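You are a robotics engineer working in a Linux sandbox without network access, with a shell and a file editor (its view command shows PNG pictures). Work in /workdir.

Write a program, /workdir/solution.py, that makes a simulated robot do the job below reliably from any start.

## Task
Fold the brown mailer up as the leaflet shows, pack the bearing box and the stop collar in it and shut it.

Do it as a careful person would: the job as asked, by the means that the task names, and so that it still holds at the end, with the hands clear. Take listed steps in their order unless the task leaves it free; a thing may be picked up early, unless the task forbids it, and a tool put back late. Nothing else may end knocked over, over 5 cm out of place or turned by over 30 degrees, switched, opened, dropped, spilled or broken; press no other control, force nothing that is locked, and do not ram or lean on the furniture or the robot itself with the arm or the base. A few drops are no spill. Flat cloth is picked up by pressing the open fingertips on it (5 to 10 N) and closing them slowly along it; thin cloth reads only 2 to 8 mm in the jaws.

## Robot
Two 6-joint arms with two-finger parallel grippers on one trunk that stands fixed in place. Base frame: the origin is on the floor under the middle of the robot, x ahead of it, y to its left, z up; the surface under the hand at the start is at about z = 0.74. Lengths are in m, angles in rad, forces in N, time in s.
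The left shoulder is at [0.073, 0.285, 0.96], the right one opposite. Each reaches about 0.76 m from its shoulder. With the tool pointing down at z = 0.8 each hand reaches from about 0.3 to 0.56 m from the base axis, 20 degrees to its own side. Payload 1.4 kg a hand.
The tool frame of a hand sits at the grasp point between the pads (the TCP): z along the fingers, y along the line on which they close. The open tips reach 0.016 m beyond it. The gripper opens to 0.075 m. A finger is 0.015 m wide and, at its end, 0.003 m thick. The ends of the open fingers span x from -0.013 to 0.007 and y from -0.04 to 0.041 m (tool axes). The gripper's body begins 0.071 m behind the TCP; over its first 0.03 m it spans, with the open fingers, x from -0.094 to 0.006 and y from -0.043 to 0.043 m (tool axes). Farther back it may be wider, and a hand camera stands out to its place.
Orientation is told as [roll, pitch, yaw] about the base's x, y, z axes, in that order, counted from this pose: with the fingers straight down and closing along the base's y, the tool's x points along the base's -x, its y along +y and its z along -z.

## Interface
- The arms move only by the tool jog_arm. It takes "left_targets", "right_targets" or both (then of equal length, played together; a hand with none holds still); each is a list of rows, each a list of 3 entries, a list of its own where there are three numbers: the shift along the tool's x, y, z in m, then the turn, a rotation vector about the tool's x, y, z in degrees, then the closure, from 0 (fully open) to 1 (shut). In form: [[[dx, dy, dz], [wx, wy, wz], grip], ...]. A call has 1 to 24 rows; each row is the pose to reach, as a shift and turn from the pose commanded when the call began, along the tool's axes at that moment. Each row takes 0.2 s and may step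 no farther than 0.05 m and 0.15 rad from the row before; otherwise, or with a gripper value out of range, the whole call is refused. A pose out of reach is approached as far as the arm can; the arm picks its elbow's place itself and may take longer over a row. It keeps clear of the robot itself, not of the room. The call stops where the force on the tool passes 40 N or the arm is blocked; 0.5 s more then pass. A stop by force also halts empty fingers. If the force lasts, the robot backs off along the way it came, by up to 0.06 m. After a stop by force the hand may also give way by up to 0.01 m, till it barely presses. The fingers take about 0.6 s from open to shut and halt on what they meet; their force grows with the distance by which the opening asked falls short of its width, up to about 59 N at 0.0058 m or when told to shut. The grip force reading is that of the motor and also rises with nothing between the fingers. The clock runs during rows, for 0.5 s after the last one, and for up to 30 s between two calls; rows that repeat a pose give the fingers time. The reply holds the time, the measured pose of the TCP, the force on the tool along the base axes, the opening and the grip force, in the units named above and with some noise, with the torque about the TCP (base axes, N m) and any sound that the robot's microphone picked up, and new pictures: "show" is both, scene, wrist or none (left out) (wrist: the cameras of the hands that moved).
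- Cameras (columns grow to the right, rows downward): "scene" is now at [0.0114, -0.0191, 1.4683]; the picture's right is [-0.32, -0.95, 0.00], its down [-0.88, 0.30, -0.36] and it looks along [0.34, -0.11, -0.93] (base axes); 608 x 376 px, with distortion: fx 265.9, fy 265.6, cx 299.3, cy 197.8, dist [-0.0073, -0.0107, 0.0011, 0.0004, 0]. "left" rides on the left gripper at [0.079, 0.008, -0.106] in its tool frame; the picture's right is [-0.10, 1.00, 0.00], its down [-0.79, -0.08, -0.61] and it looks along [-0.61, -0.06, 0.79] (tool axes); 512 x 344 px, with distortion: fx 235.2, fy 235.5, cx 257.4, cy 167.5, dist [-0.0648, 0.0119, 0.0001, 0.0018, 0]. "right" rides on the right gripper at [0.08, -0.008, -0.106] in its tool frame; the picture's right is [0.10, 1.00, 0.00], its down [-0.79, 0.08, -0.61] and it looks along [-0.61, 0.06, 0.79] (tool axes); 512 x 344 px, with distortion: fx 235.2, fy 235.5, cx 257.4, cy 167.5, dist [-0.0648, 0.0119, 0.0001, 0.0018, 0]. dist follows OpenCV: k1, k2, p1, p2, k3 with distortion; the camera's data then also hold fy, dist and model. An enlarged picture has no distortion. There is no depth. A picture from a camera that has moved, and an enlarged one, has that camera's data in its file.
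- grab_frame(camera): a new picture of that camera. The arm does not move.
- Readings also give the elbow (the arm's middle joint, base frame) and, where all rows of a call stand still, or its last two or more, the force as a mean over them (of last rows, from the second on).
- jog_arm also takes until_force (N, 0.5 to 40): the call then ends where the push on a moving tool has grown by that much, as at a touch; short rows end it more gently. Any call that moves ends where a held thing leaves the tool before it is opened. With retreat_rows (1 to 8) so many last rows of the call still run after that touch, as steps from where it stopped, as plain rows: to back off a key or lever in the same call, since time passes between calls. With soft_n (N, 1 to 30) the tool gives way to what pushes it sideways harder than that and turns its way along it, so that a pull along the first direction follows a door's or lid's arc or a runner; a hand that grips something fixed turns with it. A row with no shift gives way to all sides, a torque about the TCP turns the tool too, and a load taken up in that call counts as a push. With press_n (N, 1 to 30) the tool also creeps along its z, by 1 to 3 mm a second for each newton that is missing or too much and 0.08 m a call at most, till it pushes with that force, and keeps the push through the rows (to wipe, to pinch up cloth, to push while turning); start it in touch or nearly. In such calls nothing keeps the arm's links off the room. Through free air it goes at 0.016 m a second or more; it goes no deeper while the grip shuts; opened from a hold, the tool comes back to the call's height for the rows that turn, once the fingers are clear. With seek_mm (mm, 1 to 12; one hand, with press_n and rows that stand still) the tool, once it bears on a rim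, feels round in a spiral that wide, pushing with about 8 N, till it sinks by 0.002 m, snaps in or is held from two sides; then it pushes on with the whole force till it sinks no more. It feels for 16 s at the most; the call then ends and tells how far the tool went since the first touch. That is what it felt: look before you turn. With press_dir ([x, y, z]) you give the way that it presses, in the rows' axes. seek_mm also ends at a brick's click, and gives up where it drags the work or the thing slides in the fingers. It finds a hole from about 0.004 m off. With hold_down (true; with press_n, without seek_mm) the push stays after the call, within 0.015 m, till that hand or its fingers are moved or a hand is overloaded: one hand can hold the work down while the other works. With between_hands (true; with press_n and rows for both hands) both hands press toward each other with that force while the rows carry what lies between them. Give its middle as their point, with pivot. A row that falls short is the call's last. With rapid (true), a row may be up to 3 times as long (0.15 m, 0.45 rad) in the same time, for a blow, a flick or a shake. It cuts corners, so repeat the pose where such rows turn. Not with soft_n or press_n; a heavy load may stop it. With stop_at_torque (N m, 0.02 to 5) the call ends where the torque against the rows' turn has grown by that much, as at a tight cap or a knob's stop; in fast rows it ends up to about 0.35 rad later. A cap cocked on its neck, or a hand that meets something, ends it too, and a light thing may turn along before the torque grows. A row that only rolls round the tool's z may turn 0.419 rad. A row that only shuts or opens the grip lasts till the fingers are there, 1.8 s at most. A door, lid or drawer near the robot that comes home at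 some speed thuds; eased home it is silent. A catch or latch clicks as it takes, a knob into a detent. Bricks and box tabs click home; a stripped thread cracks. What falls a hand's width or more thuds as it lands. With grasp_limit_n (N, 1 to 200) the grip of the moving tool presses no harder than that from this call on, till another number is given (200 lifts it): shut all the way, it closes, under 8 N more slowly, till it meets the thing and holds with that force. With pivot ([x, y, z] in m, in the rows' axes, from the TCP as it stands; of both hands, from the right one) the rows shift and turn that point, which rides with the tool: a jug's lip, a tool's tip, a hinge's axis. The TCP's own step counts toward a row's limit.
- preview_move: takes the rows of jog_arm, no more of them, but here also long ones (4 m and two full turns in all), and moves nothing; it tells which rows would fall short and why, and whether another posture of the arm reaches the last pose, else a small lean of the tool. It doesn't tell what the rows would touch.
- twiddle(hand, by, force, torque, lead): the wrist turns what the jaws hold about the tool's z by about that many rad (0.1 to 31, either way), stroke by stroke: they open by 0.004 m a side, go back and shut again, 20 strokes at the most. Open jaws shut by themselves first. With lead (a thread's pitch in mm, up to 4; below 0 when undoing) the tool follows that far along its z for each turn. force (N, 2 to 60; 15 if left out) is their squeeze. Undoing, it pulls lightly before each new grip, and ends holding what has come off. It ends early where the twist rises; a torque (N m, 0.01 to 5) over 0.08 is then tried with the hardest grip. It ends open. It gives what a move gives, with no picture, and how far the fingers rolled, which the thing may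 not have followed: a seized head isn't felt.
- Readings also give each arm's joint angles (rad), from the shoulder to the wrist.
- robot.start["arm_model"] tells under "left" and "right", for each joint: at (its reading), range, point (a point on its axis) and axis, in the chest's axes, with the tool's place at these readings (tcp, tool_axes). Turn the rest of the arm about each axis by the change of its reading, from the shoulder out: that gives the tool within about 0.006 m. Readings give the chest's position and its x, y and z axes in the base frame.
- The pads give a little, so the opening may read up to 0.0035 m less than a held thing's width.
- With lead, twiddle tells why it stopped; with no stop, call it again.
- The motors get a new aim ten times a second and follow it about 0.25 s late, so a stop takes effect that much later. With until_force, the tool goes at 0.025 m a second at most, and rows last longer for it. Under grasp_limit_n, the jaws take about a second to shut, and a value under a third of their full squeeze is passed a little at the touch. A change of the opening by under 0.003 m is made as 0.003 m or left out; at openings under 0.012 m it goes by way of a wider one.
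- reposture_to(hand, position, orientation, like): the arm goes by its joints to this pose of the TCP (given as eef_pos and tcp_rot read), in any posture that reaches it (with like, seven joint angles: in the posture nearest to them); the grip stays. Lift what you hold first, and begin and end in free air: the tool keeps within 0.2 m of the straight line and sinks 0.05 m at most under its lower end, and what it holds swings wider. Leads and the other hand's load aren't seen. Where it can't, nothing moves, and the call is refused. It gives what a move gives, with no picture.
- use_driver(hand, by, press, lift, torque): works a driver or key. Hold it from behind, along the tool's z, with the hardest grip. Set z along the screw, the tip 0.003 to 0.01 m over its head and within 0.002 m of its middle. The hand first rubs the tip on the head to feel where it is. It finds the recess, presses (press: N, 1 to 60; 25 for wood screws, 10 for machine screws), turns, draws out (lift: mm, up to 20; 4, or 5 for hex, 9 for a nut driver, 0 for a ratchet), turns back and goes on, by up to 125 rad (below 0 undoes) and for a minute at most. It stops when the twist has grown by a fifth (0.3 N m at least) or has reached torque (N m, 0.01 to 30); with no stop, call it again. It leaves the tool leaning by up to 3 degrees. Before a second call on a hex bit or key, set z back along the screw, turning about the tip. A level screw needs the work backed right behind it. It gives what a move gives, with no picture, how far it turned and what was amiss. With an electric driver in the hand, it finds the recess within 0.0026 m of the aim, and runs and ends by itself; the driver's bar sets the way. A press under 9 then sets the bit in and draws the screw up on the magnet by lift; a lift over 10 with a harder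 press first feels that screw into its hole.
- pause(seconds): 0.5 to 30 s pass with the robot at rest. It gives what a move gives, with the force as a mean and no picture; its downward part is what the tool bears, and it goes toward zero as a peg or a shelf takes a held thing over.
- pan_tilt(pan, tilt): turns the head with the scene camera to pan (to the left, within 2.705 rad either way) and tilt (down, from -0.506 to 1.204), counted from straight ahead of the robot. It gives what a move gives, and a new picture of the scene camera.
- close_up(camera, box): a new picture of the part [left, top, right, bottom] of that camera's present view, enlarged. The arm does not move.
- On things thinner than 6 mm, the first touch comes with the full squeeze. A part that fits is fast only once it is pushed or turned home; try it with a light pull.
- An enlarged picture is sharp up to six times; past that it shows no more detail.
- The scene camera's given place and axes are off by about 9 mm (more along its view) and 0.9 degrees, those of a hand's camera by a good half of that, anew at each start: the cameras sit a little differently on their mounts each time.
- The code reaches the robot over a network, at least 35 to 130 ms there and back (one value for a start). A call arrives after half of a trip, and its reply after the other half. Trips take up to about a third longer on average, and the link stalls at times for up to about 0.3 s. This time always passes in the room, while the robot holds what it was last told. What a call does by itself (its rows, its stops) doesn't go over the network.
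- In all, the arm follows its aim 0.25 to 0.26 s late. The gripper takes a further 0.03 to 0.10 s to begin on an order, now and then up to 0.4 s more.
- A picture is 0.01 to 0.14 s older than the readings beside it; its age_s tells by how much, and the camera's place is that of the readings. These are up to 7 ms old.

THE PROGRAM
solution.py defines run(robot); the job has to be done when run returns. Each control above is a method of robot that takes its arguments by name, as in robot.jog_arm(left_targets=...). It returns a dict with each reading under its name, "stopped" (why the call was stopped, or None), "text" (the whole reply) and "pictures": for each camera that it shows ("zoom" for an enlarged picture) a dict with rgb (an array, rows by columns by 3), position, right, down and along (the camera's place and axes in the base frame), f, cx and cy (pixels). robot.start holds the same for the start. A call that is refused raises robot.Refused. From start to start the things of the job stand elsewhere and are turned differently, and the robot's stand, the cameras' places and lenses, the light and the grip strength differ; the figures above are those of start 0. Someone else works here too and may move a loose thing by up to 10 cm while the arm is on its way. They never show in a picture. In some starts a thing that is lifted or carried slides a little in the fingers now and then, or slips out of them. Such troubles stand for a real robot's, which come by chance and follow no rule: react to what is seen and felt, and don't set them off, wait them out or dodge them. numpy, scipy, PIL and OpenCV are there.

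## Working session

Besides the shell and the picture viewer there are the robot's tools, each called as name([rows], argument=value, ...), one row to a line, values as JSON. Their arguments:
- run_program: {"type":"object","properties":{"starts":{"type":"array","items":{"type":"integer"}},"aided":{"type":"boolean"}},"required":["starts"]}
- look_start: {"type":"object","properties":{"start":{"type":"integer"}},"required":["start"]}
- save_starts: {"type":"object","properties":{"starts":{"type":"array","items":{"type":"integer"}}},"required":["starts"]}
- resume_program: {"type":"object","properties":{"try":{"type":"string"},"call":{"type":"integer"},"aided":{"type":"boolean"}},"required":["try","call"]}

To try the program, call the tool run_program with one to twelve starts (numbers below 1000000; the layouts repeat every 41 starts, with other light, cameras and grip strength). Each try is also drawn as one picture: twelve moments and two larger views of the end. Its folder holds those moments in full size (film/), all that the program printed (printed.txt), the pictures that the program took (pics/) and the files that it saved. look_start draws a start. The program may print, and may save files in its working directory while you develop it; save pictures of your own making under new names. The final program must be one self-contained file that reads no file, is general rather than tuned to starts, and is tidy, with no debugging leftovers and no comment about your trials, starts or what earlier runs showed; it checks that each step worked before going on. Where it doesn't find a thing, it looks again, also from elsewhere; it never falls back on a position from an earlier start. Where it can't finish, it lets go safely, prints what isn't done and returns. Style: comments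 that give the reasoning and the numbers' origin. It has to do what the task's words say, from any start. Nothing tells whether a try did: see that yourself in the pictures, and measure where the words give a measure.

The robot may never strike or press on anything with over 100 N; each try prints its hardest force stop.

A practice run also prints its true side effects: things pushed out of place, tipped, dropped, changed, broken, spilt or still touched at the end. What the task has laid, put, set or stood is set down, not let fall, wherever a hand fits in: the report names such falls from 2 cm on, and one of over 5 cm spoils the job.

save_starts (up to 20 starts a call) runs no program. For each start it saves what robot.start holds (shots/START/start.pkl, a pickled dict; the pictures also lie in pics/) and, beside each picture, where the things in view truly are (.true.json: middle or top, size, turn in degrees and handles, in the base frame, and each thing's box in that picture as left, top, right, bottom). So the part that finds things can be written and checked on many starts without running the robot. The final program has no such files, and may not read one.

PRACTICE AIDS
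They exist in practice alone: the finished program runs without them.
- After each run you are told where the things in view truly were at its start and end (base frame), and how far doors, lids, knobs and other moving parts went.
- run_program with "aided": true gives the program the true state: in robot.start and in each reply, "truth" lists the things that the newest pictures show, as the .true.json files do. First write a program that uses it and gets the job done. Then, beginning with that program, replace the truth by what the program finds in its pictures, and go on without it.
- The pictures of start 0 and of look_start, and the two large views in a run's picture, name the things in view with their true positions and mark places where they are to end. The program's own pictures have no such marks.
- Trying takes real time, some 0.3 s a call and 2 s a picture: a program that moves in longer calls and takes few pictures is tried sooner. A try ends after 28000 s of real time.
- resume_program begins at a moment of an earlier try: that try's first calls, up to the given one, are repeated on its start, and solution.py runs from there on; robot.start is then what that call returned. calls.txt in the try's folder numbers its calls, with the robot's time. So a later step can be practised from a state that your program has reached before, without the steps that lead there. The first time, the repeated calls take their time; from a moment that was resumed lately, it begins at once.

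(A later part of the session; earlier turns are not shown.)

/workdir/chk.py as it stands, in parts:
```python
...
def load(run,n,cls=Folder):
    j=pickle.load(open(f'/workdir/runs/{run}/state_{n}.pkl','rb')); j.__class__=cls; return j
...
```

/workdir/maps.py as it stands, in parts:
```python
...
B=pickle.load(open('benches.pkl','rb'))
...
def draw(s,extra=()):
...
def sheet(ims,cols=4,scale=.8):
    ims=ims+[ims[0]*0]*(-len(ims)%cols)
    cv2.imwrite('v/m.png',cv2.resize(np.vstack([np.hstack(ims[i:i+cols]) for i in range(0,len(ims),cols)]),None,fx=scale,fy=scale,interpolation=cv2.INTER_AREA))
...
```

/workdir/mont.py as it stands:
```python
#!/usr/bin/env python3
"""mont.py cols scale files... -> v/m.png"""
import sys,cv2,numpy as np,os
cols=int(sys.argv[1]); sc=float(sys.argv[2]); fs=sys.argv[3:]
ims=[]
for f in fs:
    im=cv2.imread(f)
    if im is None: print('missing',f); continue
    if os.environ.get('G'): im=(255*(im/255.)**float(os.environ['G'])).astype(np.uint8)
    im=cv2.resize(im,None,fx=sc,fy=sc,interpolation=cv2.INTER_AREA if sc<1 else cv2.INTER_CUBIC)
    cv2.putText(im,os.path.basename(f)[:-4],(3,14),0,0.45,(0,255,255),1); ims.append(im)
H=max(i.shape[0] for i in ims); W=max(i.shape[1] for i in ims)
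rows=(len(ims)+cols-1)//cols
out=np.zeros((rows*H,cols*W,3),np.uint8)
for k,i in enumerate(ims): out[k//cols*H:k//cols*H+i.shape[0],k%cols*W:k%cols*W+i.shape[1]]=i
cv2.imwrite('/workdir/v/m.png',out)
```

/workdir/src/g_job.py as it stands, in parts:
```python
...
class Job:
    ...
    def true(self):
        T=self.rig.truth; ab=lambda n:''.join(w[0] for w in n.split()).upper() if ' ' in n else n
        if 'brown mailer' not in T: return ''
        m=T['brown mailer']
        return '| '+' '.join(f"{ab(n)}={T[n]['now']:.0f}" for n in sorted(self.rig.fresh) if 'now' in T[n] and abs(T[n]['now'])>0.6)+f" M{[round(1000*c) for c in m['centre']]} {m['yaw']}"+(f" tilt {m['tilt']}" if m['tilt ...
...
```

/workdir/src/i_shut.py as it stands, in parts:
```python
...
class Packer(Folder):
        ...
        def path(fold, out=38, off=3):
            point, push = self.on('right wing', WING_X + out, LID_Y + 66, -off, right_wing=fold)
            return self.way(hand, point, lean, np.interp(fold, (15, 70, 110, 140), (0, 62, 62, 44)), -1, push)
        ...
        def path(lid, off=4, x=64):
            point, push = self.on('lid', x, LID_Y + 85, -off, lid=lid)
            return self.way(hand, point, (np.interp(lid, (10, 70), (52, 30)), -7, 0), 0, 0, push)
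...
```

```bash
cd /workdir; cat src/h_fold.py src/i_shut.py; cat solution.py; cat src/dev.py
```

```text
from g_job import *  #DEV


def between(value, knots, *columns):
    return vec(*(np.interp(value, knots, column) for column in columns))


class Folder(Job):
    def on(self, name, x, y, z=0, **angles):
        """A point of a panel's flat outline in the mailer frame, and the way that folds the panel."""
        T = panel_poses({**self.angles, **{n.replace('_', ' '): a for n, a in angles.items()}})[name]
        return apply(T, (x, y, z)), T[:3, 2]

    def bend(self, hand, path, start, end, force, most, stride=14):
        rig, angles = self.rig, np.arange(start - 20, end + 20.0)
        track, reached = np.array([path(a).point for a in angles]), start
        for _ in range(30):
            way = path(min(reached + stride, end + 4))
            rig.go({hand: way.but(force=force * way.force)}, step=14, settle=1)
            tip = rig.point(hand)
            reached = angles[np.linalg.norm(track - tip, axis=1).argmin()]
            self.st(f'bend {reached:.0f} f{force:.1f}', hand)
            force = max(force + 0.14 * (way.point - tip) @ way.force, 0)
            if reached >= end - 3 or force > most:
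                break
        return reached

    def ease(self, hand, path, start, end):
        self.rig.go({hand: [path(a).but(force=0) for a in np.linspace(start, end, 7)[1:]]}, step=14)

    def crease(self, hand, s):
        rig, force, first = self.rig, 7, None
        for _ in range(10):
            _, y, z = self.tip(hand)
            fold = angle(z, s * y - WALL_Y)
            push = turn(2, self.place[2]) @ unit(vec(0, -s * sin(fold), cos(fold)) - 0.5 * UP)
            rig.go({hand: rig.here(hand, force * push)}, step=6, settle=2)
            _, y, z = self.tip(hand)
            fold = angle(z, s * y - WALL_Y)
            first = first or fold
            self.st(f'crease {force:.0f} {fold:.1f} {fold + (141 - first) / 2:.1f}', hand)
            if fold + (141 - first) / 2 > 156:
                break
            force = min(max(force + 2, 9 - rig.load(hand) @ push) if fold < first + 9 else force + 2, 36)
        return push

    def behind_lid(self, hand, lid=4):
        def path(fold):
            x, y, *lean, drag = between(
                fold + lid - 4, (0, 15, 35, 60, 80, 100, 112, 124, 135, 137),
                (68, 68, 68, 68, 68, 68, 64, 54, 42, 42), (186, 186, 186, 186, 186, 186, 186, 150, 106, 106),
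                (60, 70, 72, 68, 58, 46, 40, 30, 24, 24), (-10, -10, -10, 0, 8, 14, 10, 12, 16, 16),
                (0, 0, 0, 0, 0, 0, 10, 35, 62, 62), (0, 0, 0, 0.4, 0.4, 0.4, 0.6, 0.6, 0.6, 0))
            point, push = self.on('lid', x, y, -4, back=fold, lid=lid)
            return self.way(hand, point, lean, 0, 0, unit(push - drag * vec(0, cos(fold), sin(fold))))
        return path

    def lift_back(self, hand):
        rig, other, path = self.rig, OTHER[hand], self.behind_lid(hand)
        self.peel(hand, (134.5, 186), 0, 32, 25)
        rig.go({hand: self.way(hand, (160, 186, 70), (50, -10, 0))})
        self.hold(other, (20, -14), (30, -16, 90), 0, 24)
        rig.go({hand: [self.way(hand, (x, 186, z), (lean, -10, 0), 0, 0, (-push, 0, 0.7 * push)) for x, z, lean, push in
                       ((150, 20, 55, 0), (145, 2, 55, 0), (118, 2, 55, 0), (92, 3, 57, 1.5), (66, 8, 60, 2))]}, step=15)
        self.st('under', hand)
        reached = self.bend(hand, path, 8, 100, 2, 6)
        self.ease(hand, path, reached, 34)
        self.let_go(other, (130, -20, 110))
        self.let_go(hand, (110, 0, 10))
        self.angles.update({'back': 50, hand + ' wing': 20})

    def astride_front(self, hand, x):
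        def path(fold):
            lean = np.interp(fold, (20, 60, 110, 160), (28, 32, 25, 15))
            edge, push = self.on('front', x, -119, -CARD / 2, front=fold)
            along = vec(0, sin(lean), -cos(lean)) if fold < 90 - lean else vec(0, cos(fold), -sin(fold))
            width = np.interp(fold, (90, 120), (50, 30))
            return self.way(hand, edge + 11 * along, (np.interp(fold, (10, 50), (5, 18)), -lean, 90), width, 1, push)
        return path

    def lift_front(self, hand):
        rig, other, path = self.rig, OTHER[hand], self.astride_front(hand, 55)
        self.peel(hand, (55, -119), -90, 33, -18)
        rig.go({hand: self.way(hand, (55, -135, 70), (5, -28, 90), 50, 1)})
        self.hold(other, (55, -2), (28, 0, 90), 55, 28)
        rig.go({hand: [self.way(hand, p, (5, -28, 90), 50, 1) for p in ((55, -130, 3), (55, -116, 3))]}, step=25)
        self.st('under', hand)
        reached = self.bend(hand, path, 8, 76, 3, 9)
        self.ease(hand, path, reached, 20)
        self.let_go(other, (110, 0, 90))
        self.let_go(hand, (0, -20, 70))
        self.angles['front'] = 35

    def fold_back(self, hand):
        rig, other, path = self.rig, OTHER[hand], self.behind_lid(hand)
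        self.hold(other, (168, 0), (40, 0, 90), OPENING, 30)
        rig.go({hand: [self.way(hand, (180, 40, 110), (40, -10, 40)), self.way(hand, (160, 165, 70), (66, -25, 0)),
                       path(36).but(force=0)]})
        self.angles['back'] = 0  #DEV
        self.bend(hand, path, 44, 134, 0.5, 6, 12)
        self.crease(hand, 1)
        rig.go({hand: rig.here(hand, -20 * UP)}, step=12, settle=1)
        self.st('pinned', hand)

        def under_tuck(fold, x=58):
            point, closing = self.on('tuck', x, 255, 16, back=161, lid=-fold)
            return self.way(other, point, between(fold, (15, 58), (70, 64), (-13, -38), (0, -35)), 0, 0, -closing)
        self.let_go(other, (20, 0, 45))
        self.st('let go', hand)
        rig.go({other: [under_tuck(-3, 170).but(force=0), under_tuck(-3).but(force=0)]})
        self.st('under')
        reached = self.bend(other, under_tuck, -3, 60, 1.5, 7)
        self.st('opened')
        self.ease(other, under_tuck, reached, 15)
        self.let_go(other, (110, -10, 10))
        self.hold(other, (168, 0), (40, 0, 90), OPENING, 30, height=90)
        rig.go({hand: rig.here(hand, -4 * UP)}, step=8)
        self.angles['lid'] = -25
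        self.ease(hand, self.behind_lid(hand, -26), 152, 82)
        self.let_go(hand, (100, -5, 10))
        self.let_go(other, (30, -10, 60))
        self.angles.update({'back': 92, 'left back ear': -38, 'right back ear': -38})

    def fold_front(self, hand):
        rig, other, path = self.rig, OTHER[hand], self.astride_front(hand, -35)
        self.hold(other, (168, 0), (40, 0, 90), OPENING, 30, height=90)
        rig.go({hand: [path(20).but(force=0).raised(70), path(20).but(force=0)]}, step=25)
        self.bend(hand, path, 30, 138, 1, 8)
        push = self.crease(hand, -1)
        rig.go({hand: rig.here(hand, 5 * push)}, step=8)
        self.ease(hand, path, 136, 78)
        self.let_go(hand)
        self.let_go(other)
        self.angles.update({'front': 92, 'left front ear': -38, 'right front ear': -38})

    def ear(self, hand, wall):
        s, knots = (-1 if wall == 'front' else 1), (0, 30, 60, 90, 120, 145, 165)
        leans = (((53, 48, 42, 40, 38, 35, 35), (-22, -26, -24, -12, -3, 4, 6), (-25, -35, -50, -65, -72, -75, -75)) if s < 0 else
                 ((58, 58, 57, 50, 40, 30, 22), (-12, -12, -13, -20, -30, -37, -39), (-12, -10, -15, -30, -45, -58, -68)))

        def path(fold, x=130, z=-4):
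            point, push = self.on(f'right {wall} ear', x, 72 * s, z, **{f'right_{wall}_ear': fold})
            return self.way(hand, point, between(fold, knots, *leans), 0, 0, push)
        self.rig.go({hand: [self.way(hand, point, between(0, knots, *leans)) 
                            for point in ((205, 40 * s, 45), (180, 118 * s, 22), (110, 118 * s, 17))]})
        self.rig.go({hand: [path(-62, 122).but(force=0), path(-15).but(force=path(-15).force)]}, step=15)
        self.st('behind', hand)
        reached = self.bend(hand, path, -15, 155, 1.5, 5, stride=24)
        self.ease(hand, path, reached, 75)
        self.rig.go({hand: [path(75, 135, -16).but(force=0), path(75, 135, -30).but(force=0).raised(70)]}, step=25)
        self.angles[f'{hand} {wall} ear'] = 85
        self.st('free', hand)

    def astride(self, hand, point, tilt, lean, width, force=(0, 0, 0)):
        """The jaws across a side wall, tilted outward and leant toward the front; point is the inner tip."""
        return self.way(hand, point, attitude_of(turn(1, tilt) @ turn(0, lean) @ attitude(0, 0, 0)), width, 1, force)

    def raising(self, hand):
        def path(fold):
            curl, tilt, depth, lean, width = between(fold, (0, 20, 45, 95), (10, 24, 24, 24), (52, 52, 50, 42), (8, 10, 13, 22),
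                                                     (8, 12, 18, 20), (0, 0, 0, 56))
            edge, push = self.on('right inner', 223, -8, -CARD / 2 - 2, right_outer=fold, right_top=curl / 3, right_inner=2 * curl / 3)
            slope = max(fold + curl, 90 - tilt)
            return self.astride(hand, edge - depth * vec(cos(slope), 0, sin(slope)), tilt, lean, width, push)
        return path

    def rolling(self, hand):
        def path(curl):
            outer, inner, tilt, y, lean, back = between(
                curl, (25, 60, 90, 120, 150, 180), (96, 98, 92, 90, 90, 90), (16, 38, 52, 66, 78, 90), (42, 36, 25, 14, 5, 0),
                (-8, -14, -20, -20, -20, -20), (20, 23, 26, 26, 26, 26), (108, 100, 96, 96, 95.5, 95))
            point, push = self.on('right inner', 201, y, -CARD / 2 - 1, right_outer=outer, right_top=curl - inner, right_inner=inner)
            return self.astride(hand, point, tilt, lean, min((back - point[0]) / cos(tilt), OPENING), push)
        return path

    def roll_side(self, hand):
        rig, other = self.rig, OTHER[hand]
        self.peel(hand, (226, -28), 0, 32, 24, 66)
        outside = self.astride(hand, (238, -8, 2), 52, 8, 0)
        rig.go({hand: outside.raised(60)})
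        self.hold(other, (35, 6), (26, -6, 88), 0, 22, height=100)
        rig.go({hand: [outside.raised(15), outside, self.astride(hand, (211, -8, 2), 52, 8, 0)]}, step=20)
        self.st('under', hand)
        self.bend(hand, self.raising(hand), 0, 95, 1.2, 5)
        self.bend(hand, self.rolling(hand), 25, 128, 1.5, 9)
        rig.go({hand: [self.astride(hand, (66, -18, 30), 5, 24, 31, (1.5, 0, -2)),
                       self.astride(hand, (68, -16, 9), 0, 22, 30, (1.5, 0, -2))]}, step=8, settle=1)
        self.st('low', hand)
        rig.gripping.add(hand)
        rig.clicks = 0
        for squeeze in (30, 45):
            rig.go({hand: self.astride(hand, (84.5, -16, 10), 0, 22, 10)}, step=6, settle=5, grasp_limit_n=squeeze)
            self.st(f'shut {squeeze}', hand)
            if rig.width(hand) < 11.5:
                break

    def seat(self, hand):
        rig = self.rig

        def across(z):
            return self.way(hand, (90, -16, z), attitude_of(turn(0, 22) @ attitude(0, 0, 0)), 14)
        rig.gripping.discard(hand)
        rig.go({hand: across(10)}, settle=3)
        rig.go({hand: across(22)}, settle=1, step=10)
        rig.gripping.add(hand)
        rig.go({hand: across(22)}, settle=5, grasp_limit_n=6)
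        press = unit(0.6 * rig.way[hand].pose[:3, 2] - UP)
        for force in (8, 14, 20):
            if not rig.clicks:
                rig.go({hand: rig.here(hand, force * press, 0)}, step=6, settle=2)
                self.st(f'push {force} clicks {rig.clicks}', hand)
        here = rig.here(hand)
        rig.go({hand: here}, step=6)
        rig.gripping.discard(hand)
        rig.go({hand: here.but(width=30)}, settle=2, grasp_limit_n=200)
        self.let_go(hand, (0, -30, 90))
        self.let_go(OTHER[hand], (20, -10, 100))
        rig.go({OTHER[hand]: self.way(OTHER[hand], (200, -40, 150), (10, 0, 60))})
        self.touch(hand, self.way(hand, (89, -10, 67), (0, -8, 90)), 35)
        rig.go({hand: rig.here(hand, -25 * UP)}, step=8, settle=2)
        self.st(f'top clicks {rig.clicks}', hand)
        self.let_go(hand)
        self.angles.update({f'{hand} {name}': 90 for name in ('outer', 'top', 'inner', 'back ear', 'front ear')}, back=88, front=88)

    def ears(self, hand):
        self.hold(OTHER[hand], (176, -10), (36, 0, 90), 72, 31, height=60)
        self.ear(hand, 'back')
        self.ear(hand, 'front')
        self.let_go(OTHER[hand], (50, 0, 80))
from h_fold import *  #DEV


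def facing(back, jaw):
    """Lean and roll of a hand whose wrist lies toward back and whose finger 1 lies toward jaw."""
    z = -unit(back)
    y = unit(jaw - (jaw @ z) * z)
    return attitude_of(np.column_stack([np.cross(y, z), y, z]))


class Packer(Folder):
    def pack(self, item, hand, spot, goal_roll, pitch):
        rig = self.rig
        roll, pitch, way = self.pick(item, hand, (pitch,))
        target = apply(on_table(self.place), (*spot, 0))
        carry = on_table((*target[:2], self.place[2] - AHEAD + goal_roll - roll)) @ inverse(on_table((*item.place[:2], 0)))
        goal = Way.of(carry @ way.pose, item.width).raised(CARD)
        axis = goal.pose[:3, 2] / goal.pose[2, 2]
        over = goal.but(goal.point + 90 * (UP + 0.4 * (axis - UP)))
        rig.go({hand: [way.raised(90), over]}, step=30, settle=1)
        self.st('over', hand)
        rig.go({hand: goal.raised(12)}, step=15)
        rig.go({hand: goal.raised(-4)}, step=6, settle=1)
        self.st('set', hand)
        rig.gripping.discard(hand)
        way = rig.here(hand).but(width=item.width + 7)
        rig.go({hand: [way] * 3 + [over.but(width=way.width)]}, step=20, grasp_limit_n=200)

    def drag(self, hand, goal):
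        rig = self.rig

        def astride(width):
            return self.way(hand, (30, -WALL_Y, 42), (12, -3, 90), width)
        rig.go({hand: astride(40).raised(60)})
        rig.go({hand: astride(40)}, step=15)
        rig.gripping.add(hand)
        rig.go({hand: astride(40)}, settle=4, grasp_limit_n=25)
        self.st('front wall', hand)
        pull = unit(np.r_[goal[:2] - self.place[:2], 0] + 1e-6)
        self.place = np.array(goal, float)
        rig.go({hand: astride(40).but(force=0.6 * pull)}, step=10, settle=2)
        self.st('dragged', hand)
        rig.gripping.discard(hand)
        rig.go({hand: rig.here(hand)}, settle=3, grasp_limit_n=200)
        self.let_go(hand, (10, 0, 70))

    def on_wall(self, hand):
        way = self.way(hand, (91, -22, WALL + CARD), (30, -8, 0))
        self.touch(hand, way, 50)
        self.rig.go({hand: self.rig.here(hand, 26 * unit(0.4 * way.pose[:3, 2] - UP))}, step=14, settle=1)
        self.st('on wall', hand)

    def at_tuck(self, hand, lid, fold, slant, width=20, back=0, shift=0):
        T = panel_poses({**self.angles, 'lid': lid, 'tuck': fold})['tuck']
        wrist = vec(sin(slant), cos(slant), 0)
        lean = facing(T[:3, :3] @ wrist, T[:3, 2])
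        return self.way(hand, apply(T, (35, TUCK_Y + 21, shift) + back * wrist), lean, width)

    def take_tuck(self, hand, tilt, slant, squeeze):
        rig, lid = self.rig, self.angles['lid'] - 4
        fold = max(tilt - lid, self.angles.get('tuck', 0))
        shift = -0.3 * (fold - self.angles.get('tuck', 0))
        rig.go({hand: [self.at_tuck(hand, lid, fold + 20, slant, OPENING, 110, shift - 16),
                       self.at_tuck(hand, lid, fold, slant, OPENING, 70, shift)]})
        rig.go({hand: [self.at_tuck(hand, lid, fold, slant, OPENING, 0, shift), self.at_tuck(hand, lid, fold, slant, 45, 0, -2)]}, step=15)
        rig.gripping.add(hand)
        rig.go({hand: rig.way[hand]}, settle=4, grasp_limit_n=squeeze)
        self.st('gripped', hand)
        self.angles['lid'] = lid
        return lid

    def leave_tuck(self, hand):
        rig = self.rig
        rig.go({hand: rig.here(hand)}, step=10)
        rig.gripping.discard(hand)
        here = rig.here(hand).but(width=60)
        rig.go({hand: here}, settle=3, grasp_limit_n=200)
        rig.go({hand: here.but(here.point - 75 * here.pose[:3, 2])}, step=25)

    def fold_wing(self, hand):
        self.take_tuck(OTHER[hand], 2, 58, 45)
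        self.crease_wing(hand)
        self.leave_tuck(OTHER[hand])

    def bend_tuck(self, hand):
        self.on_wall(OTHER[hand])
        lid = self.take_tuck(hand, 19, 35, 30)
        self.rig.go({hand: self.at_tuck(hand, min(lid, -25), 106, 35)}, step=15, settle=1)
        self.st('bent', hand)
        self.rig.go({hand: self.at_tuck(hand, lid, 58, 35)}, step=15)
        self.leave_tuck(hand)
        self.angles['tuck'] = 56

    def crease_wing(self, hand, gap=14):
        rig, R = self.rig, turn(0, max(self.angles['back'] + self.angles['lid'] + 2, 71))
        lean = facing(R @ (cos(28), sin(28), 0), -R[:, 2])

        def path(fold, out=38, off=3):
            point, push = self.on('right wing', WING_X + out, LID_Y + 66, -off, right_wing=fold)
            return self.way(hand, point, lean, np.interp(fold, (15, 70, 110, 140), (0, 62, 62, 44)), -1, push)
        rig.go({hand: [path(0, 90, -20).but(force=0), path(0, 80, 12).but(force=0)]})
        rig.go({hand: path(0, 38, 12).but(force=0)}, step=20)
        self.st('behind', hand)
        self.bend(hand, path, 0, 138, 0.8, 7, stride=18)
        rig.go({hand: path(162).but(force=2 * path(162).force, width=36)}, step=8, settle=1)
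        self.st('deep', hand)
        middle = Way.of(rig.way[hand].pose, 36)
        rig.go({hand: middle.but(width=gap)}, settle=3)
        self.st('pinched', hand)
        rig.go({hand: middle.but(width=70)}, settle=3)
        rig.go({hand: [path(110).but(force=0), path(80, 38, 12).but(force=0), path(80, 38, 50).but(force=0)]}, step=15)
        self.angles[hand + ' wing'] = 90

    def lower_lid(self, hand):
        rig, start = self.rig, self.angles['lid']

        def path(lid, off=4, x=64):
            point, push = self.on('lid', x, LID_Y + 85, -off, lid=lid)
            return self.way(hand, point, (np.interp(lid, (10, 70), (52, 30)), -7, 0), 0, 0, push)
        rig.go({hand: [path(start, -30, 150).but(force=0), path(start, 26, 110).but(force=0), path(start, 26).but(force=0)]}, step=30)
        reached = self.bend(hand, path, start, 78, 0.8, 6, stride=18)
        self.ease(hand, path, reached, 25)
        self.let_go(hand, (60, 0, 50))
        self.angles['lid'] = 40
        return reached

    def tuck_in(self, hand):
        rig, start = self.rig, self.angles['lid']

        def finger(lid, fold, off=2.5):
            point, push = self.on('tuck', -12, TUCK_Y + 38, -off, lid=lid, tuck=fold)
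            return self.way(hand, point, (26, -24, 90), 56, 1, push)

        def path(fold):
            return finger(np.interp(fold, (56, 112), (start, 53)), fold)
        rig.go({hand: [finger(start, 56, 70).but(force=0), finger(start, 56, 14).but(force=0)]}, step=30)
        self.bend(hand, path, 56, 110, 0.5, 7, stride=15)
        force = rig.way[hand].force
        for lid in (55, 60, 65, 70, 71, 71):
            way = finger(lid, 114)
            force = force + 0.14 * (way.point - rig.point(hand))
            rig.go({hand: way.but(force=force)}, step=5, settle=1)
            self.st(f'enter {lid} {force.round(1)}', hand)
        rig.go({hand: rig.here(hand, force - 3 * UP, -way.offset[1])}, step=5, settle=1)
        self.st('rear', hand)

        def presser(lid, force):
            point, push = self.on('lid', -12, LID_Y + 58, -2.5, lid=lid)
            return self.way(hand, point, (18, 0, 90), OPENING, -1, force * push)
        for lid, force in ((78, 6), (91, 9), (91, 16)):
            rig.go({hand: presser(lid, force)}, step=7, settle=1)
            self.st(f'lid {lid} clicks {rig.clicks}', hand)
        self.let_go(hand)
        self.angles.update(lid=90, tuck=90)
import sys; sys.path.insert(0,'/workdir/src')
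from i_shut import *
def run(robot):
    j=Packer(robot); rig=j.rig; raw=[]
    old=rig.picture
    def picture(data,hand=None):
        raw.append((hand,dict(data),{k:v for k,v in rig.reply.items() if k!='pictures'})); return old(data,hand)
    rig.picture=picture
    try:
        j.stand_aside(); p=rig.scene_picture()
        j.place,share=match_blank(p,vec(400,-50),300,np.arange(-180,180,4)); log('blank',j.place,share)
        rig.bench=Bench(p,j.place)
        j.calibrate([((10,-10,0),110),((35,0,20),75),((15,-20,85),100),((20,-15,-40),90)])
        j.stand_aside(); p=rig.scene_picture(); rig.bench=Bench(p,j.place); j.locate()
        for it in j.items: log(it.name,j.see(it,p),it.place,rig.truth.get(it.name,{}).get('centre'))
    finally:
        del rig.picture
        pickle.dump(raw,open('raw.pkl','wb')); j.save()
        robot.pan_tilt(pan=2.5,tilt=-0.5)
import numpy as np
np.set_printoptions(precision=2,suppress=True,linewidth=200,legacy='1.25')
_f=None; ECHO=False
def log(*a):
    global _f
    if ECHO: print(*a); return
    if _f is None: _f=open('log.txt','a')
    print(*a,file=_f,flush=True)
```

```bash
cd /workdir; python3 - <<'E'
import json,glob
for s in range(20):
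    f=glob.glob(f'shots/{s}/pics/*scene*.true.json') or glob.glob(f'shots/{s}/*scene*.true.json')
    d=json.load(open(f[0]))
    d=d if isinstance(d,list) else d.get('things',d)
    if s==0: print([t['name'] for t in d]); print([t for t in d if 'leaf' in t['name']])
    o=[]
    for t in d:
        if t['name'] in('brown mailer','bearing box','stop collar') or 'leaf' in t['name']:
            o.append((t['name'][:7],[round(1000*c) for c in t.get('centre',t.get('top',[]))],t.get('yaw')))
    print(s,o)
E
cat dry.py; cat chk.py | head -60; cat maps.py
```

```text
['brown mailer', 'bearing box', 'brown mailer inside', 'stop collar', 'brown mailer left back ear', 'brown mailer front wall', 'brown mailer left outer wall', 'brown mailer left wall top', 'brown mailer left lid wing', 'brown mailer left inner wall', 'brown mailer back wall', 'brown mailer right front ear', 'brown mailer left front ear', 'brown mailer lid', 'brown mailer right outer wall', 'brown mailer right wall top']
[]
0 [('brown m', [360, -95, 741], -21.0), ('bearing', [224, 201, 749], -160.0), ('stop co', [279, -403, 748], -154.0)]
1 [('brown m', [280, -18, 741], -105.0), ('bearing', [327, 300, 749], 162.0), ('stop co', [461, -359, 748], 2.0)]
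2 [('brown m', [293, -71, 741], -122.0), ('bearing', [292, 217, 749], -45.0), ('stop co', [341, -411, 748], 61.0)]
3 [('brown m', [406, 12, 741], -102.0), ('bearing', [530, 283, 749], -60.0), ('stop co', [351, -250, 748], -42.0)]
4 [('brown m', [382, -137, 741], 38.0), ('bearing', [399, 260, 749], 148.0), ('stop co', [259, -421, 748], -137.0)]
5 [('brown m', [248, 18, 741], -114.0), ('bearing', [200, 354, 749], -53.0), ('stop co', [353, -400, 748], 164.0)]
6 [('brown m', [464, -56, 741], -77.0), ('bearing', [560, 208, 749], 81.0), ('stop co', [616, -388, 748], -83.0)]
7 [('brown m', [308, -181, 741], -106.0), ('bearing', [233, 237, 749], 11.0), ('stop co', [466, -489, 748], 48.0)]
8 [('brown m', [380, -196, 741], -69.0), ('bearing', [391, 217, 749], 128.0), ('stop co', [550, -389, 748], 141.0)]
9 [('brown m', [342, 16, 741], -96.0), ('bearing', [442, 244, 749], -58.0), ('stop co', [455, -201, 748], -100.0)]
10 [('brown m', [396, -187, 741], -63.0), ('bearing', [382, 179, 749], -88.0), ('stop co', [410, -451, 748], 52.0)]
11 [('brown m', [365, -149, 741], -114.0), ('bearing', [504, 157, 749], 55.0), ('stop co', [347, -423, 748], 145.0)]
12 [('brown m', [314, -164, 741], -148.0), ('bearing', [252, 66, 749], 45.0), ('stop co', [250, -473, 748], -12.0)]
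13 [('brown m', [474, -40, 741], -48.0), ('bearing', [405, 270, 749], 171.0), ('stop co', [517, -263, 748], 5.0)]
14 [('brown m', [541, -15, 741], 137.0), ('bearing', [402, 220, 749], -139.0), ('stop co', [383, -338, 748], 79.0)]
15 [('brown m', [259, -116, 741], -60.0), ('bearing', [312, 119, 749], 51.0), ('stop co', [243, -358, 748], -69.0)]
16 [('brown m', [481, 15, 741], -65.0), ('bearing', [530, 336, 749], 149.0), ('stop co', [475, -233, 748], 179.0)]
17 [('brown m', [416, -52, 741], -105.0), ('bearing', [534, 222, 749], 45.0), ('stop co', [528, -239, 748], 26.0)]
18 [('brown m', [400, -54, 741], -75.0), ('bearing', [478, 237, 749], 67.0), ('stop co', [357, -361, 748], 18.0)]
19 [('brown m', [452, 17, 741], -118.0), ('bearing', [379, 386, 749], -52.0), ('stop co', [551, -345, 748], 74.0)]
#!/usr/bin/env python3
"""dry.py [start]: runs solution.py on a kinematic fake robot (no pictures) to catch errors, REACH and NEAR."""
import sys,os,pickle,runpy; sys.path.insert(0,'/workdir/src'); os.makedirs('/tmp/dry',exist_ok=True)
import dev; dev.ECHO=True
from g_job import *
import g_job,f_rig
class Fake:
    Refused=Exception
    def __init__(s,start): s.start=start; s.r=dict(start); s.arms={h:Arm(h) for h in SIDE}; s.T={h:s.arms[h].chain(s.arms[h].joints(start))[0] for h in SIDE}
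    def jog_arm(s,**k):
        r=dict(s.r,stopped=None,text='',truth=[])
        for h in SIDE:
            rows=k.get(h+'_targets')
            if not rows: continue
            assert len(rows)<=24; prev=np.eye(4)
            for sh,w,g in rows:
                N=nudge(np.r_[1000*np.array(sh),w]); d=as_nudge(inverse(prev)@N); assert np.linalg.norm(d[:3])<=50 and np.linalg.norm(d[3:])<=8.59,d; prev=N
            s.T[h]=s.T[h]@N; q=s.arms[h].solve(s.T[h])[0]; k_=-SIDE[h]
            r[h+'_joint angles']=np.radians([k_*q[0],q[1],0,q[2],q[3],k_*q[4]+90,k_*q[5]]); r[h+'_grip_width']=.075*(1-g) if g<1 else getattr(s,'held',0)
            r[h+'_contact_force']=r[h+'_mean force']=[0,0,0]
        r['t']=s.r['t']+.2*len(rows or k.get('left_targets'))+.7; s.r=r; return r
    def pause(s,**k): return s.r
    reposture_to=pause
    def pan_tilt(s,**k): return s.r
st=pickle.load(open(f'/workdir/shots/{sys.argv[1] if len(sys.argv)>1 else 17}/start.pkl','rb')); fake=Fake(st)
old=Job.restore.__func__
def restore(cls,robot,run,n):
    j=old(cls,robot,run,n); robot.r=dict(j.rig.reply); robot.T=dict(j.rig.commanded); return j
Job.restore=classmethod(restore)
for n in ('cop','snap','peek','st','save'): setattr(Job,n,lambda *a,**k:None)
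def loc(j,*a,**k):
    if -40<j.angles.get('lid',0)<-10: j.angles['lid']=-23
Job.locate=loc
Job.dry=True; Fake.held=0.07; Rig.tool=lambda s,h:s.way[h].pose
from chk import motor,FILL,handpts,cKDTree,ab
oldcheck=Rig.check; JOB=[]
def check(rig,rows):
    oldcheck(rig,rows); j=JOB[0] if JOB else None
    if j is None or j.angles.get('back',0)<30 or os.environ.get('NOLID'): return
    F=on_table(j.place); PP=panel_poses(j.angles); P=np.vstack([apply(F@PP[n],FILL[n][::5]) for n in ('lid','tuck','left wing','right wing')]); tree=cKDTree(P); out={}
    for r in rows:
        for h,w in r.items():
            if w.force.any() and np.linalg.norm(tree.query(w.point)[0])<50: continue
            H=apply(w.pose,handpts(int(round(w.width/5)*5))); H=H[np.linalg.norm(H-w.point,axis=1)>40]
            for k,v in (('hand '+h,tree.query(H[::2],distance_upper_bound=40)[0].min()),('motor '+h,tree.query(motor(j,h,w))[0].min()-36)): out[k]=min(out.get(k,99),v)
    bad={k:round(v) for k,v in out.items() if v<12}
    if bad: print('LID',rig.calls+1,bad,[f.name+':'+str(f.lineno) for f in traceback.extract_stack() if 'src/h_' in f.filename or 'solution' in f.filename][-2:])
import traceback; Rig.check=check; r0=Job.restore.__func__
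Job.restore=classmethod(lambda c,*a:(JOB.append(r0(c,*a)),JOB[0])[1])
os.chdir('/tmp/dry'); runpy.run_path('/workdir/solution.py')['run'](fake); print('dry ok, t=%.0f'%fake.r['t'])
"""offline: clearance of a hand (Way) from the card, table, shelf, joint limits"""
import sys; sys.path.insert(0,'/workdir/src'); sys.path.insert(0,'/workdir')
from plan import *
from h_fold import *
import pickle
def load(run,n,cls=Folder):
    j=pickle.load(open(f'/workdir/runs/{run}/state_{n}.pkl','rb')); j.__class__=cls; return j
def ab(n): return ''.join(w[0] for w in n.split()).upper() if ' ' in n else n
def motor(j,hand,way):
    a=j.rig.arms[hand]; T,P,ax=a.chain(a.solve(way.pose)[0])
    return np.array([P[4]-t*ax[4] for t in (0,25,50,72)]+[P[3]+t*ax[3] for t in (-15,15)]+[(P[3]+P[4])/2,P[3]+.15*(P[2]-P[3])])
def clear(j,hand,way,A,t0=12,skip=(),other=None,top=3):
    F=inverse(on_table(j.place)); H=apply(F@way.pose,handpts(int(round(way.width)))); tip=apply(F,way.point)
    t=np.linalg.norm(H-tip,axis=1); out=[]; tree=cKDTree(H[t>t0]); tt=t[t>t0]
    for n,T in panel_poses(A).items():
        if n in skip: continue
        d,i=tree.query(apply(T,FILL[n][::2]),distance_upper_bound=40); k=d.argmin()
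        if np.isfinite(d[k]): out.append((d[k]-1.5,f'{ab(n)}={d[k]-1.5:.0f}@{tt[i[k]]:.0f}'))
    M=apply(F,motor(j,hand,way)); mm=min((np.linalg.norm(apply(T,FILL[n][::9])[:,None]-M,axis=-1).min()-36,n) for n,T in panel_poses(A).items())
    if mm[0]<40: out.append((mm[0],f'm:{ab(mm[1])}={mm[0]:.0f}'))
    W=apply(way.pose,handpts(int(round(way.width))))
    sh=np.linalg.norm(np.maximum(np.maximum(SHELF.min(0)-W,W-SHELF.max(0)),0),axis=1).min()
    s=' '.join(o[1] for o in sorted(out)[:top])+f' | tab={H[t>50,2].min():.0f} ik={j.rig.arms[hand].margin(way.pose):.0f}'+(f' shelf={sh:.0f}' if sh<40 else '')
    if other is not None:
        s+=f' hands={cKDTree(apply(other.pose,handpts(int(round(other.width))))).query(W)[0].min():.0f}'
    return f'{tip.round().astype(int)} {attitude_of(F[:3,:3]@way.pose[:3,:3]).round().astype(int)} '+s
_T={}
def gap(j,hand,way,As,t0=20,skip=('base',),other=None,detail=False):
    """least clearance of hand, motor from the card in all states As, table, shelf, 3*IK margin"""
    key=repr((As,skip))
    if key not in _T: _T[key]=cKDTree(np.vstack([apply(T,FILL[n][::3]) for A in As for n,T in panel_poses(A).items() if n not in skip]))
    F=inverse(on_table(j.place)); W=apply(way.pose,handpts(int(round(way.width/5)*5))[::2]); H=apply(F,W); t=np.linalg.norm(W-way.point,axis=1)
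    d={'card':_T[key].query(H[t>t0],distance_upper_bound=50)[0].min()-1.5,'motor':_T[key].query(apply(F,motor(j,hand,way)))[0].min()-33,'tab':H[t>50,2].min(),
       'shelf':np.linalg.norm(np.maximum(np.maximum(SHELF.min(0)-W,W-SHELF.max(0)),0),axis=1).min()-10,'ik':3*j.rig.arms[hand].margin(way.pose)}
    if other is not None: d['hands']=other.query(W,distance_upper_bound=60)[0].min()-10
    return {k:round(min(v,99)) for k,v in d.items()} if detail else min(d.values())
def body(j,hand,ways):
    return cKDTree(np.vstack([apply(w.pose,handpts(int(round(w.width/5)*5))[::2]) for w in ways]))
import sys; sys.path.insert(0,'/workdir/src')
from i_shut import *
import pickle,json,glob
B=pickle.load(open('benches.pkl','rb'))
def items(s):
    out={}
    for f in glob.glob(f'shots/{s}/pics/*.true.json')+glob.glob(f'shots/{s}/*.true.json'):
        d=json.load(open(f)); d=d if isinstance(d,list) else d.get('things',d)
        for t in d:
            if t['name'] in('bearing box','stop collar'): out[t['name']]=1000*np.array((t.get('centre') or t.get('middle'))[:2])
    return out
def draw(s,extra=()):
    b,place=B[s]; g=b.grid
    im=np.zeros(g.shape+(3,),np.uint8)+200; im[b.inside>0]=(90,90,90); im[b.from_leaflet<=0]=255
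    im[g.fill(footprint(place,{}))>0]=(110,150,190)
    for n,p in items(s).items(): cv2.circle(im,tuple(int(v) for v in g.index(p)[::-1]),7,(200,80,0) if 'box' in n else (0,200,255),-1)
    for pl,A,col in extra:
        for o in footprint(pl,A): cv2.polylines(im,[np.round(g.index(o)[:,::-1]).astype(np.int32)],True,col,1)
    im[42,112:338]=(0,0,255); im[100,225]=(0,255,0); im[99:102,224:227]=(0,255,0)
    im=np.ascontiguousarray(im[:250,30:420][::-1,::-1]); cv2.putText(im,str(s),(4,20),0,.7,(0,0,0),2); return im
def sheet(ims,cols=4,scale=.8):
    ims=ims+[ims[0]*0]*(-len(ims)%cols)
    cv2.imwrite('v/m.png',cv2.resize(np.vstack([np.hstack(ims[i:i+cols]) for i in range(0,len(ims),cols)]),None,fx=scale,fy=scale,interpolation=cv2.INTER_AREA))
if __name__=='__main__': sheet([draw(s) for s in range(20)])
```

```bash
cd /workdir; ls runs | tr '\n' ' '; ls runs/072*; cat r2; cat rr; cat vv; cat replay.py
```

```text
002_start7 003_start9 004_start9 005_start9 006_start9 007_start9 008_start9 009_start17 010_start17 011_start17 012_start17 013_start17 014_start17 015_start11 015_start13 015_start18 016_start17 016_start9 017_start17 018_start17 019_start17 020_start17 021_start17 022_start17 023_start17 024_start17 025_start17 026_start17 027_start17 028_start12 028_start14 028_start16 028_start3 028_start5 029_start14 029_start16 029_start3 029_start5 030_start17 031_start17 032_start17 033_start17 034_start17 035_start17 036_start17 037_start17 038_start17 039_start17 040_start18 040_start3 040_start6 041_start17 042_start17 043_start17 044_start17 045_start17 046_start17 047_start17 048_start17 049_start17 050_start17 051_start17 052_start17 053_start17 054_start17 055_start17 056_start17 057_start17 058_start17 059_start17 060_start17 061_start17 062_start17 063_start17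 064_start17 065_start17 066_start17 067_start17 068_start17 069_start17 070_start17 071_start17 072_start17 073_start0 073_start1 073_start2 073_start3 073_start4 073_start5 073_start6 073_start7 073_start8 073_start9 487_lowered.png
508_shut.png
calls.txt
film
film.png
log.txt
pics
printed.txt
solution.py
state_439.pkl
state_462.pkl
state_475.pkl
state_487.pkl
#!/bin/bash
/workdir/rr ${1:-200} ${2:-1} | sed -E 's/ (BW|FW|L[BF]E|R[BF]E|[LR][IO]W|[LR]WT)=(8[6-9]|9[0-3])//g' | cut -c1-${C:-230}
#!/bin/bash
# rr [nlines] [nruns]: log of the newest run(s)
for d in $(ls -dt /workdir/runs/*/ | head -${2:-1} | sort); do echo $d; tr -s ' ' < $d/log.txt | sed 's/\[ /[/g; s/ \]/]/g; s/\. / /g; s/\.\]/]/g' | sed -E 's/ [A-Za-z]+=-?[012]\b//g' | grep -v -E "${X:-^NOTHING}" | grep -E "${Y:-.}" | tail -${1:-60} | cut -c1-${W:-220}; done; date +%d.%H:%M
#!/bin/bash
d=$(ls -dt /workdir/runs/*/ | head -1); G=0.6 /workdir/mont.py ${1:-3} ${2:-0.7} $d/[0-9]*${3}.png
"""offline: a robot that serves saved pictures in order (raw.pkl)"""
import sys; sys.path.insert(0,'/workdir/src')
from i_shut import *
import dev
def job(run):
    raw=pickle.load(open(f'/workdir/runs/{run}/raw.pkl','rb'))
    class R: start=raw[0][2]
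    j=Packer(R)
    def pic(k):
        j.rig.reply=raw[k][2]; return j.rig.picture(raw[k][1],raw[k][0])
    return j,raw,pic
def overlay(p,place,A={},col=(0,255,0),im=None):
    im=np.ascontiguousarray(np.clip(p.rgb[...,::-1]*1.5,0,255).astype(np.uint8)) if im is None else im
    for o in footprint(place,A): cv2.polylines(im,[np.round(p.project(o)).astype(np.int32)],True,col,1)
    return im
```

```bash
cd /workdir; cat > /tmp/m1.py <<'E'
import sys; sys.path.insert(0,'/workdir'); sys.path.insert(0,'/workdir/src')
import maps; from maps import *
for s in range(10):
    j=pickle.load(open(f'surv/{s}.pkl','rb')); maps.B[s]=(j.rig.bench,j.place)
ims=[draw(s,[((348,-40,-95),{},(0,255,0)),((425,0,-95),{'back':50},(255,0,255))]) for s in range(20)]
sheet(ims,4,0.85)
E
python3 /tmp/m1.py; ls runs/073_start3/pics | head -20; for r in 048 049 051 057 061 062 072; do echo == $r; sed -n '3,40p' runs/${r}_start17/solution.py | cut -c1-220; done
```

```text
000_left.json
000_left.png
000_right.json
000_right.png
000_scene.json
000_scene.png
002_scene.json
002_scene.png
003_zoom.json
003_zoom.png
005_left.json
005_left.png
008_left.json
008_left.png
010_left.json
010_left.png
013_left.json
013_left.png
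017_right.json
017_right.png
== 048
def run(robot):
    j=Folder.restore(robot,'030_start17',108); rig=j.rig; R,Lh='right','left'
    j.back_wall(R); j.rest(); j.locate(['back']); j.save()
    j.slide(vec(435,0,-90),{R:(146,-63,135),Lh:(-146,-63,45)}); j.rest(); j.locate(['back']); j.save()
    j.front_wall(R); j.rest(); j.locate(['back','front']); j.snap('front'); j.save()
    for h in (R,Lh):
        j.hold(OTHER[h],(180,-14),(36,0,90),60,26,height=60)
        j.ear(h,'back'); j.ear(h,'front')
        j.let_go(OTHER[h],(50,0,80))
    j.rest(); j.locate(); j.snap('ears'); j.save()
    robot.pan_tilt(pan=2.5,tilt=-0.5)
== 049
def run(robot):
    j=Folder.restore(robot,'048_start17',133); rig=j.rig; R,Lh='right','left'; j.angles={'back':45,'right wing':21}
    j.slide(vec(417,0,-95),{R:(146,-63,135),Lh:(-146,-63,45)}); j.rest(); j.locate(['back']); j.save()
    j.lift_front(R); j.rest(); j.locate(['back','front']); j.save()
    j.fold_back(R); j.rest(); j.locate(['back','lid']); j.snap('back'); j.save()
    j.fold_front(R); j.rest(); j.locate(['back','front']); j.snap('front'); j.save()
    robot.pan_tilt(pan=2.5,tilt=-0.5)
== 051
def run(robot):
    j=Folder.restore(robot,'049_start17',163); rig=j.rig; R,Lh='right','left'
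    j.fold_back(R); j.rest(); j.snap('back'); j.locate(['back','lid']); j.save()
    j.fold_front(R); j.rest(); j.snap('front'); j.locate(['back','front']); j.save()
    for h in (R,Lh):
        j.hold(OTHER[h],(180,-14),(36,0,90),60,26,height=60)
        j.ear(h,'back'); j.ear(h,'front')
        j.let_go(OTHER[h],(50,0,80))
    j.rest(); j.locate(); j.snap('ears'); j.save()
    robot.pan_tilt(pan=2.5,tilt=-0.5)
== 057
def run(robot):
    j=Folder.restore(robot,'051_start17',228); rig=j.rig; R,Lh='right','left'
    for h in (R,Lh):
        j.ears(h); j.rest(); j.locate(); j.save()
    for h in (Lh,R):
        j.roll_side(h); j.rest(); j.snap('side'); j.locate(); j.save()
    robot.pan_tilt(pan=2.5,tilt=-0.5)
== 061
def run(robot):
    j=Folder.restore(robot,'060_start17',373); rig=j.rig; R,Lh='right','left'
    for hand in (R,Lh):
        way=j.way(hand,(89,-8,67),(0,-8,90),0)
        j.touch(hand,way,50); j.st('on',hand)
        for f in (12,20,28):
            rig.go({hand:rig.here(hand,-f*UP)},step=10,settle=1); j.st(f'press {f} c{rig.clicks}',hand)
        j.let_go(hand); j.st('off',hand); j.rest(hand)
    j.locate(['lid']); j.snap('walls')
    j.save()
    robot.pan_tilt(pan=2.5,tilt=-0.5)
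== 062
def run(robot):
    j=Packer.restore(robot,'061_start17',389); rig=j.rig; R,Lh='right','left'
    if getattr(j,'dry',0): j.see=lambda *a:True; rig.hand_picture=lambda h:None; rig.width=lambda h:52 if h==Lh else 42
    j.pack(j.items[0],Lh,(-25,-4),0,20); j.rest(Lh)
    j.pack(j.items[1],R,(42,0),90,0); j.rest(R)
    j.locate(['lid']); j.snap('packed'); j.save()
    j.bend_tuck(R); j.rest(); j.locate(['lid','tuck']); j.snap('tuck',200,(0,30,90))
    j.save()
    robot.pan_tilt(pan=2.5,tilt=-0.5)
== 072
def run(robot):
    j=Packer.restore(robot,'062_start17',409); rig=j.rig; R,Lh='right','left'; rig.calls=408
    try:
        j.drag(R,vec(386,0,-90)); j.rest(R); j.locate(['lid'])
        j.fold_wing(Lh); j.rest(); j.locate(['lid','tuck','left wing']); j.save()
        j.fold_wing(R); j.rest(); j.locate(['lid','tuck','left wing','right wing']); j.save()
        j.bend_tuck(R); j.rest(R); j.locate(['lid','tuck']); j.save()
        if j.lower_lid(R)<70 and not getattr(j,'dry',0): return
        j.rest(R); j.locate(['lid','tuck']); j.snap('lowered',160,(0,0,70)); j.save()
        j.tuck_in(R); j.let_go(Lh,(40,0,60)); j.rest(); robot.pause(seconds=5); rig.calls+=1; j.snap('shut'); j.st('end')
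    finally:
        robot.pan_tilt(pan=2.5,tilt=-0.5)
```

View /workdir/v/m.png

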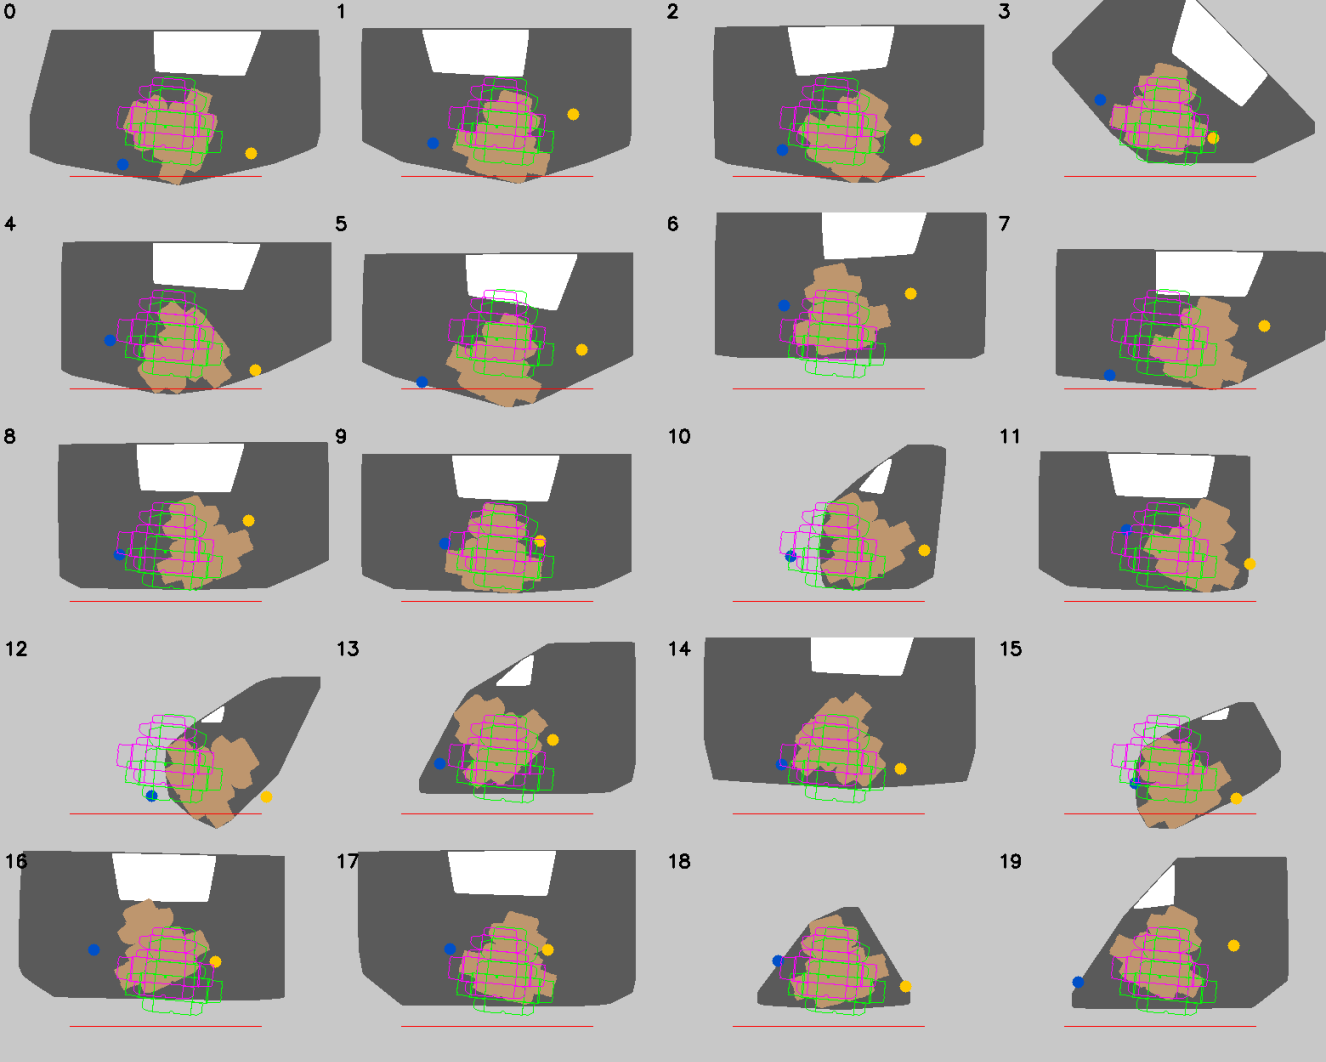

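```bash
cd /workdir; G=0.7 ./mont.py 2 1.0 runs/073_start5/pics/002_scene.png runs/073_start3/pics/002_scene.png runs/073_start5/pics/0*_left.png; ls runs/073_start5/pics/*png
```

```text
runs/073_start5/pics/000_left.png
runs/073_start5/pics/000_right.png
runs/073_start5/pics/000_scene.png
runs/073_start5/pics/002_scene.png
runs/073_start5/pics/003_zoom.png
runs/073_start5/pics/005_left.png
runs/073_start5/pics/008_left.png
runs/073_start5/pics/010_left.png
runs/073_start5/pics/013_left.png
runs/073_start5/pics/017_right.png
runs/073_start5/pics/019_right.png
runs/073_start5/pics/022_right.png
runs/073_start5/pics/024_right.png
runs/073_start5/pics/028_scene.png
runs/073_start5/pics/029_zoom.png
runs/073_start5/pics/030_zoom.png
runs/073_start5/pics/031_scene.png
```

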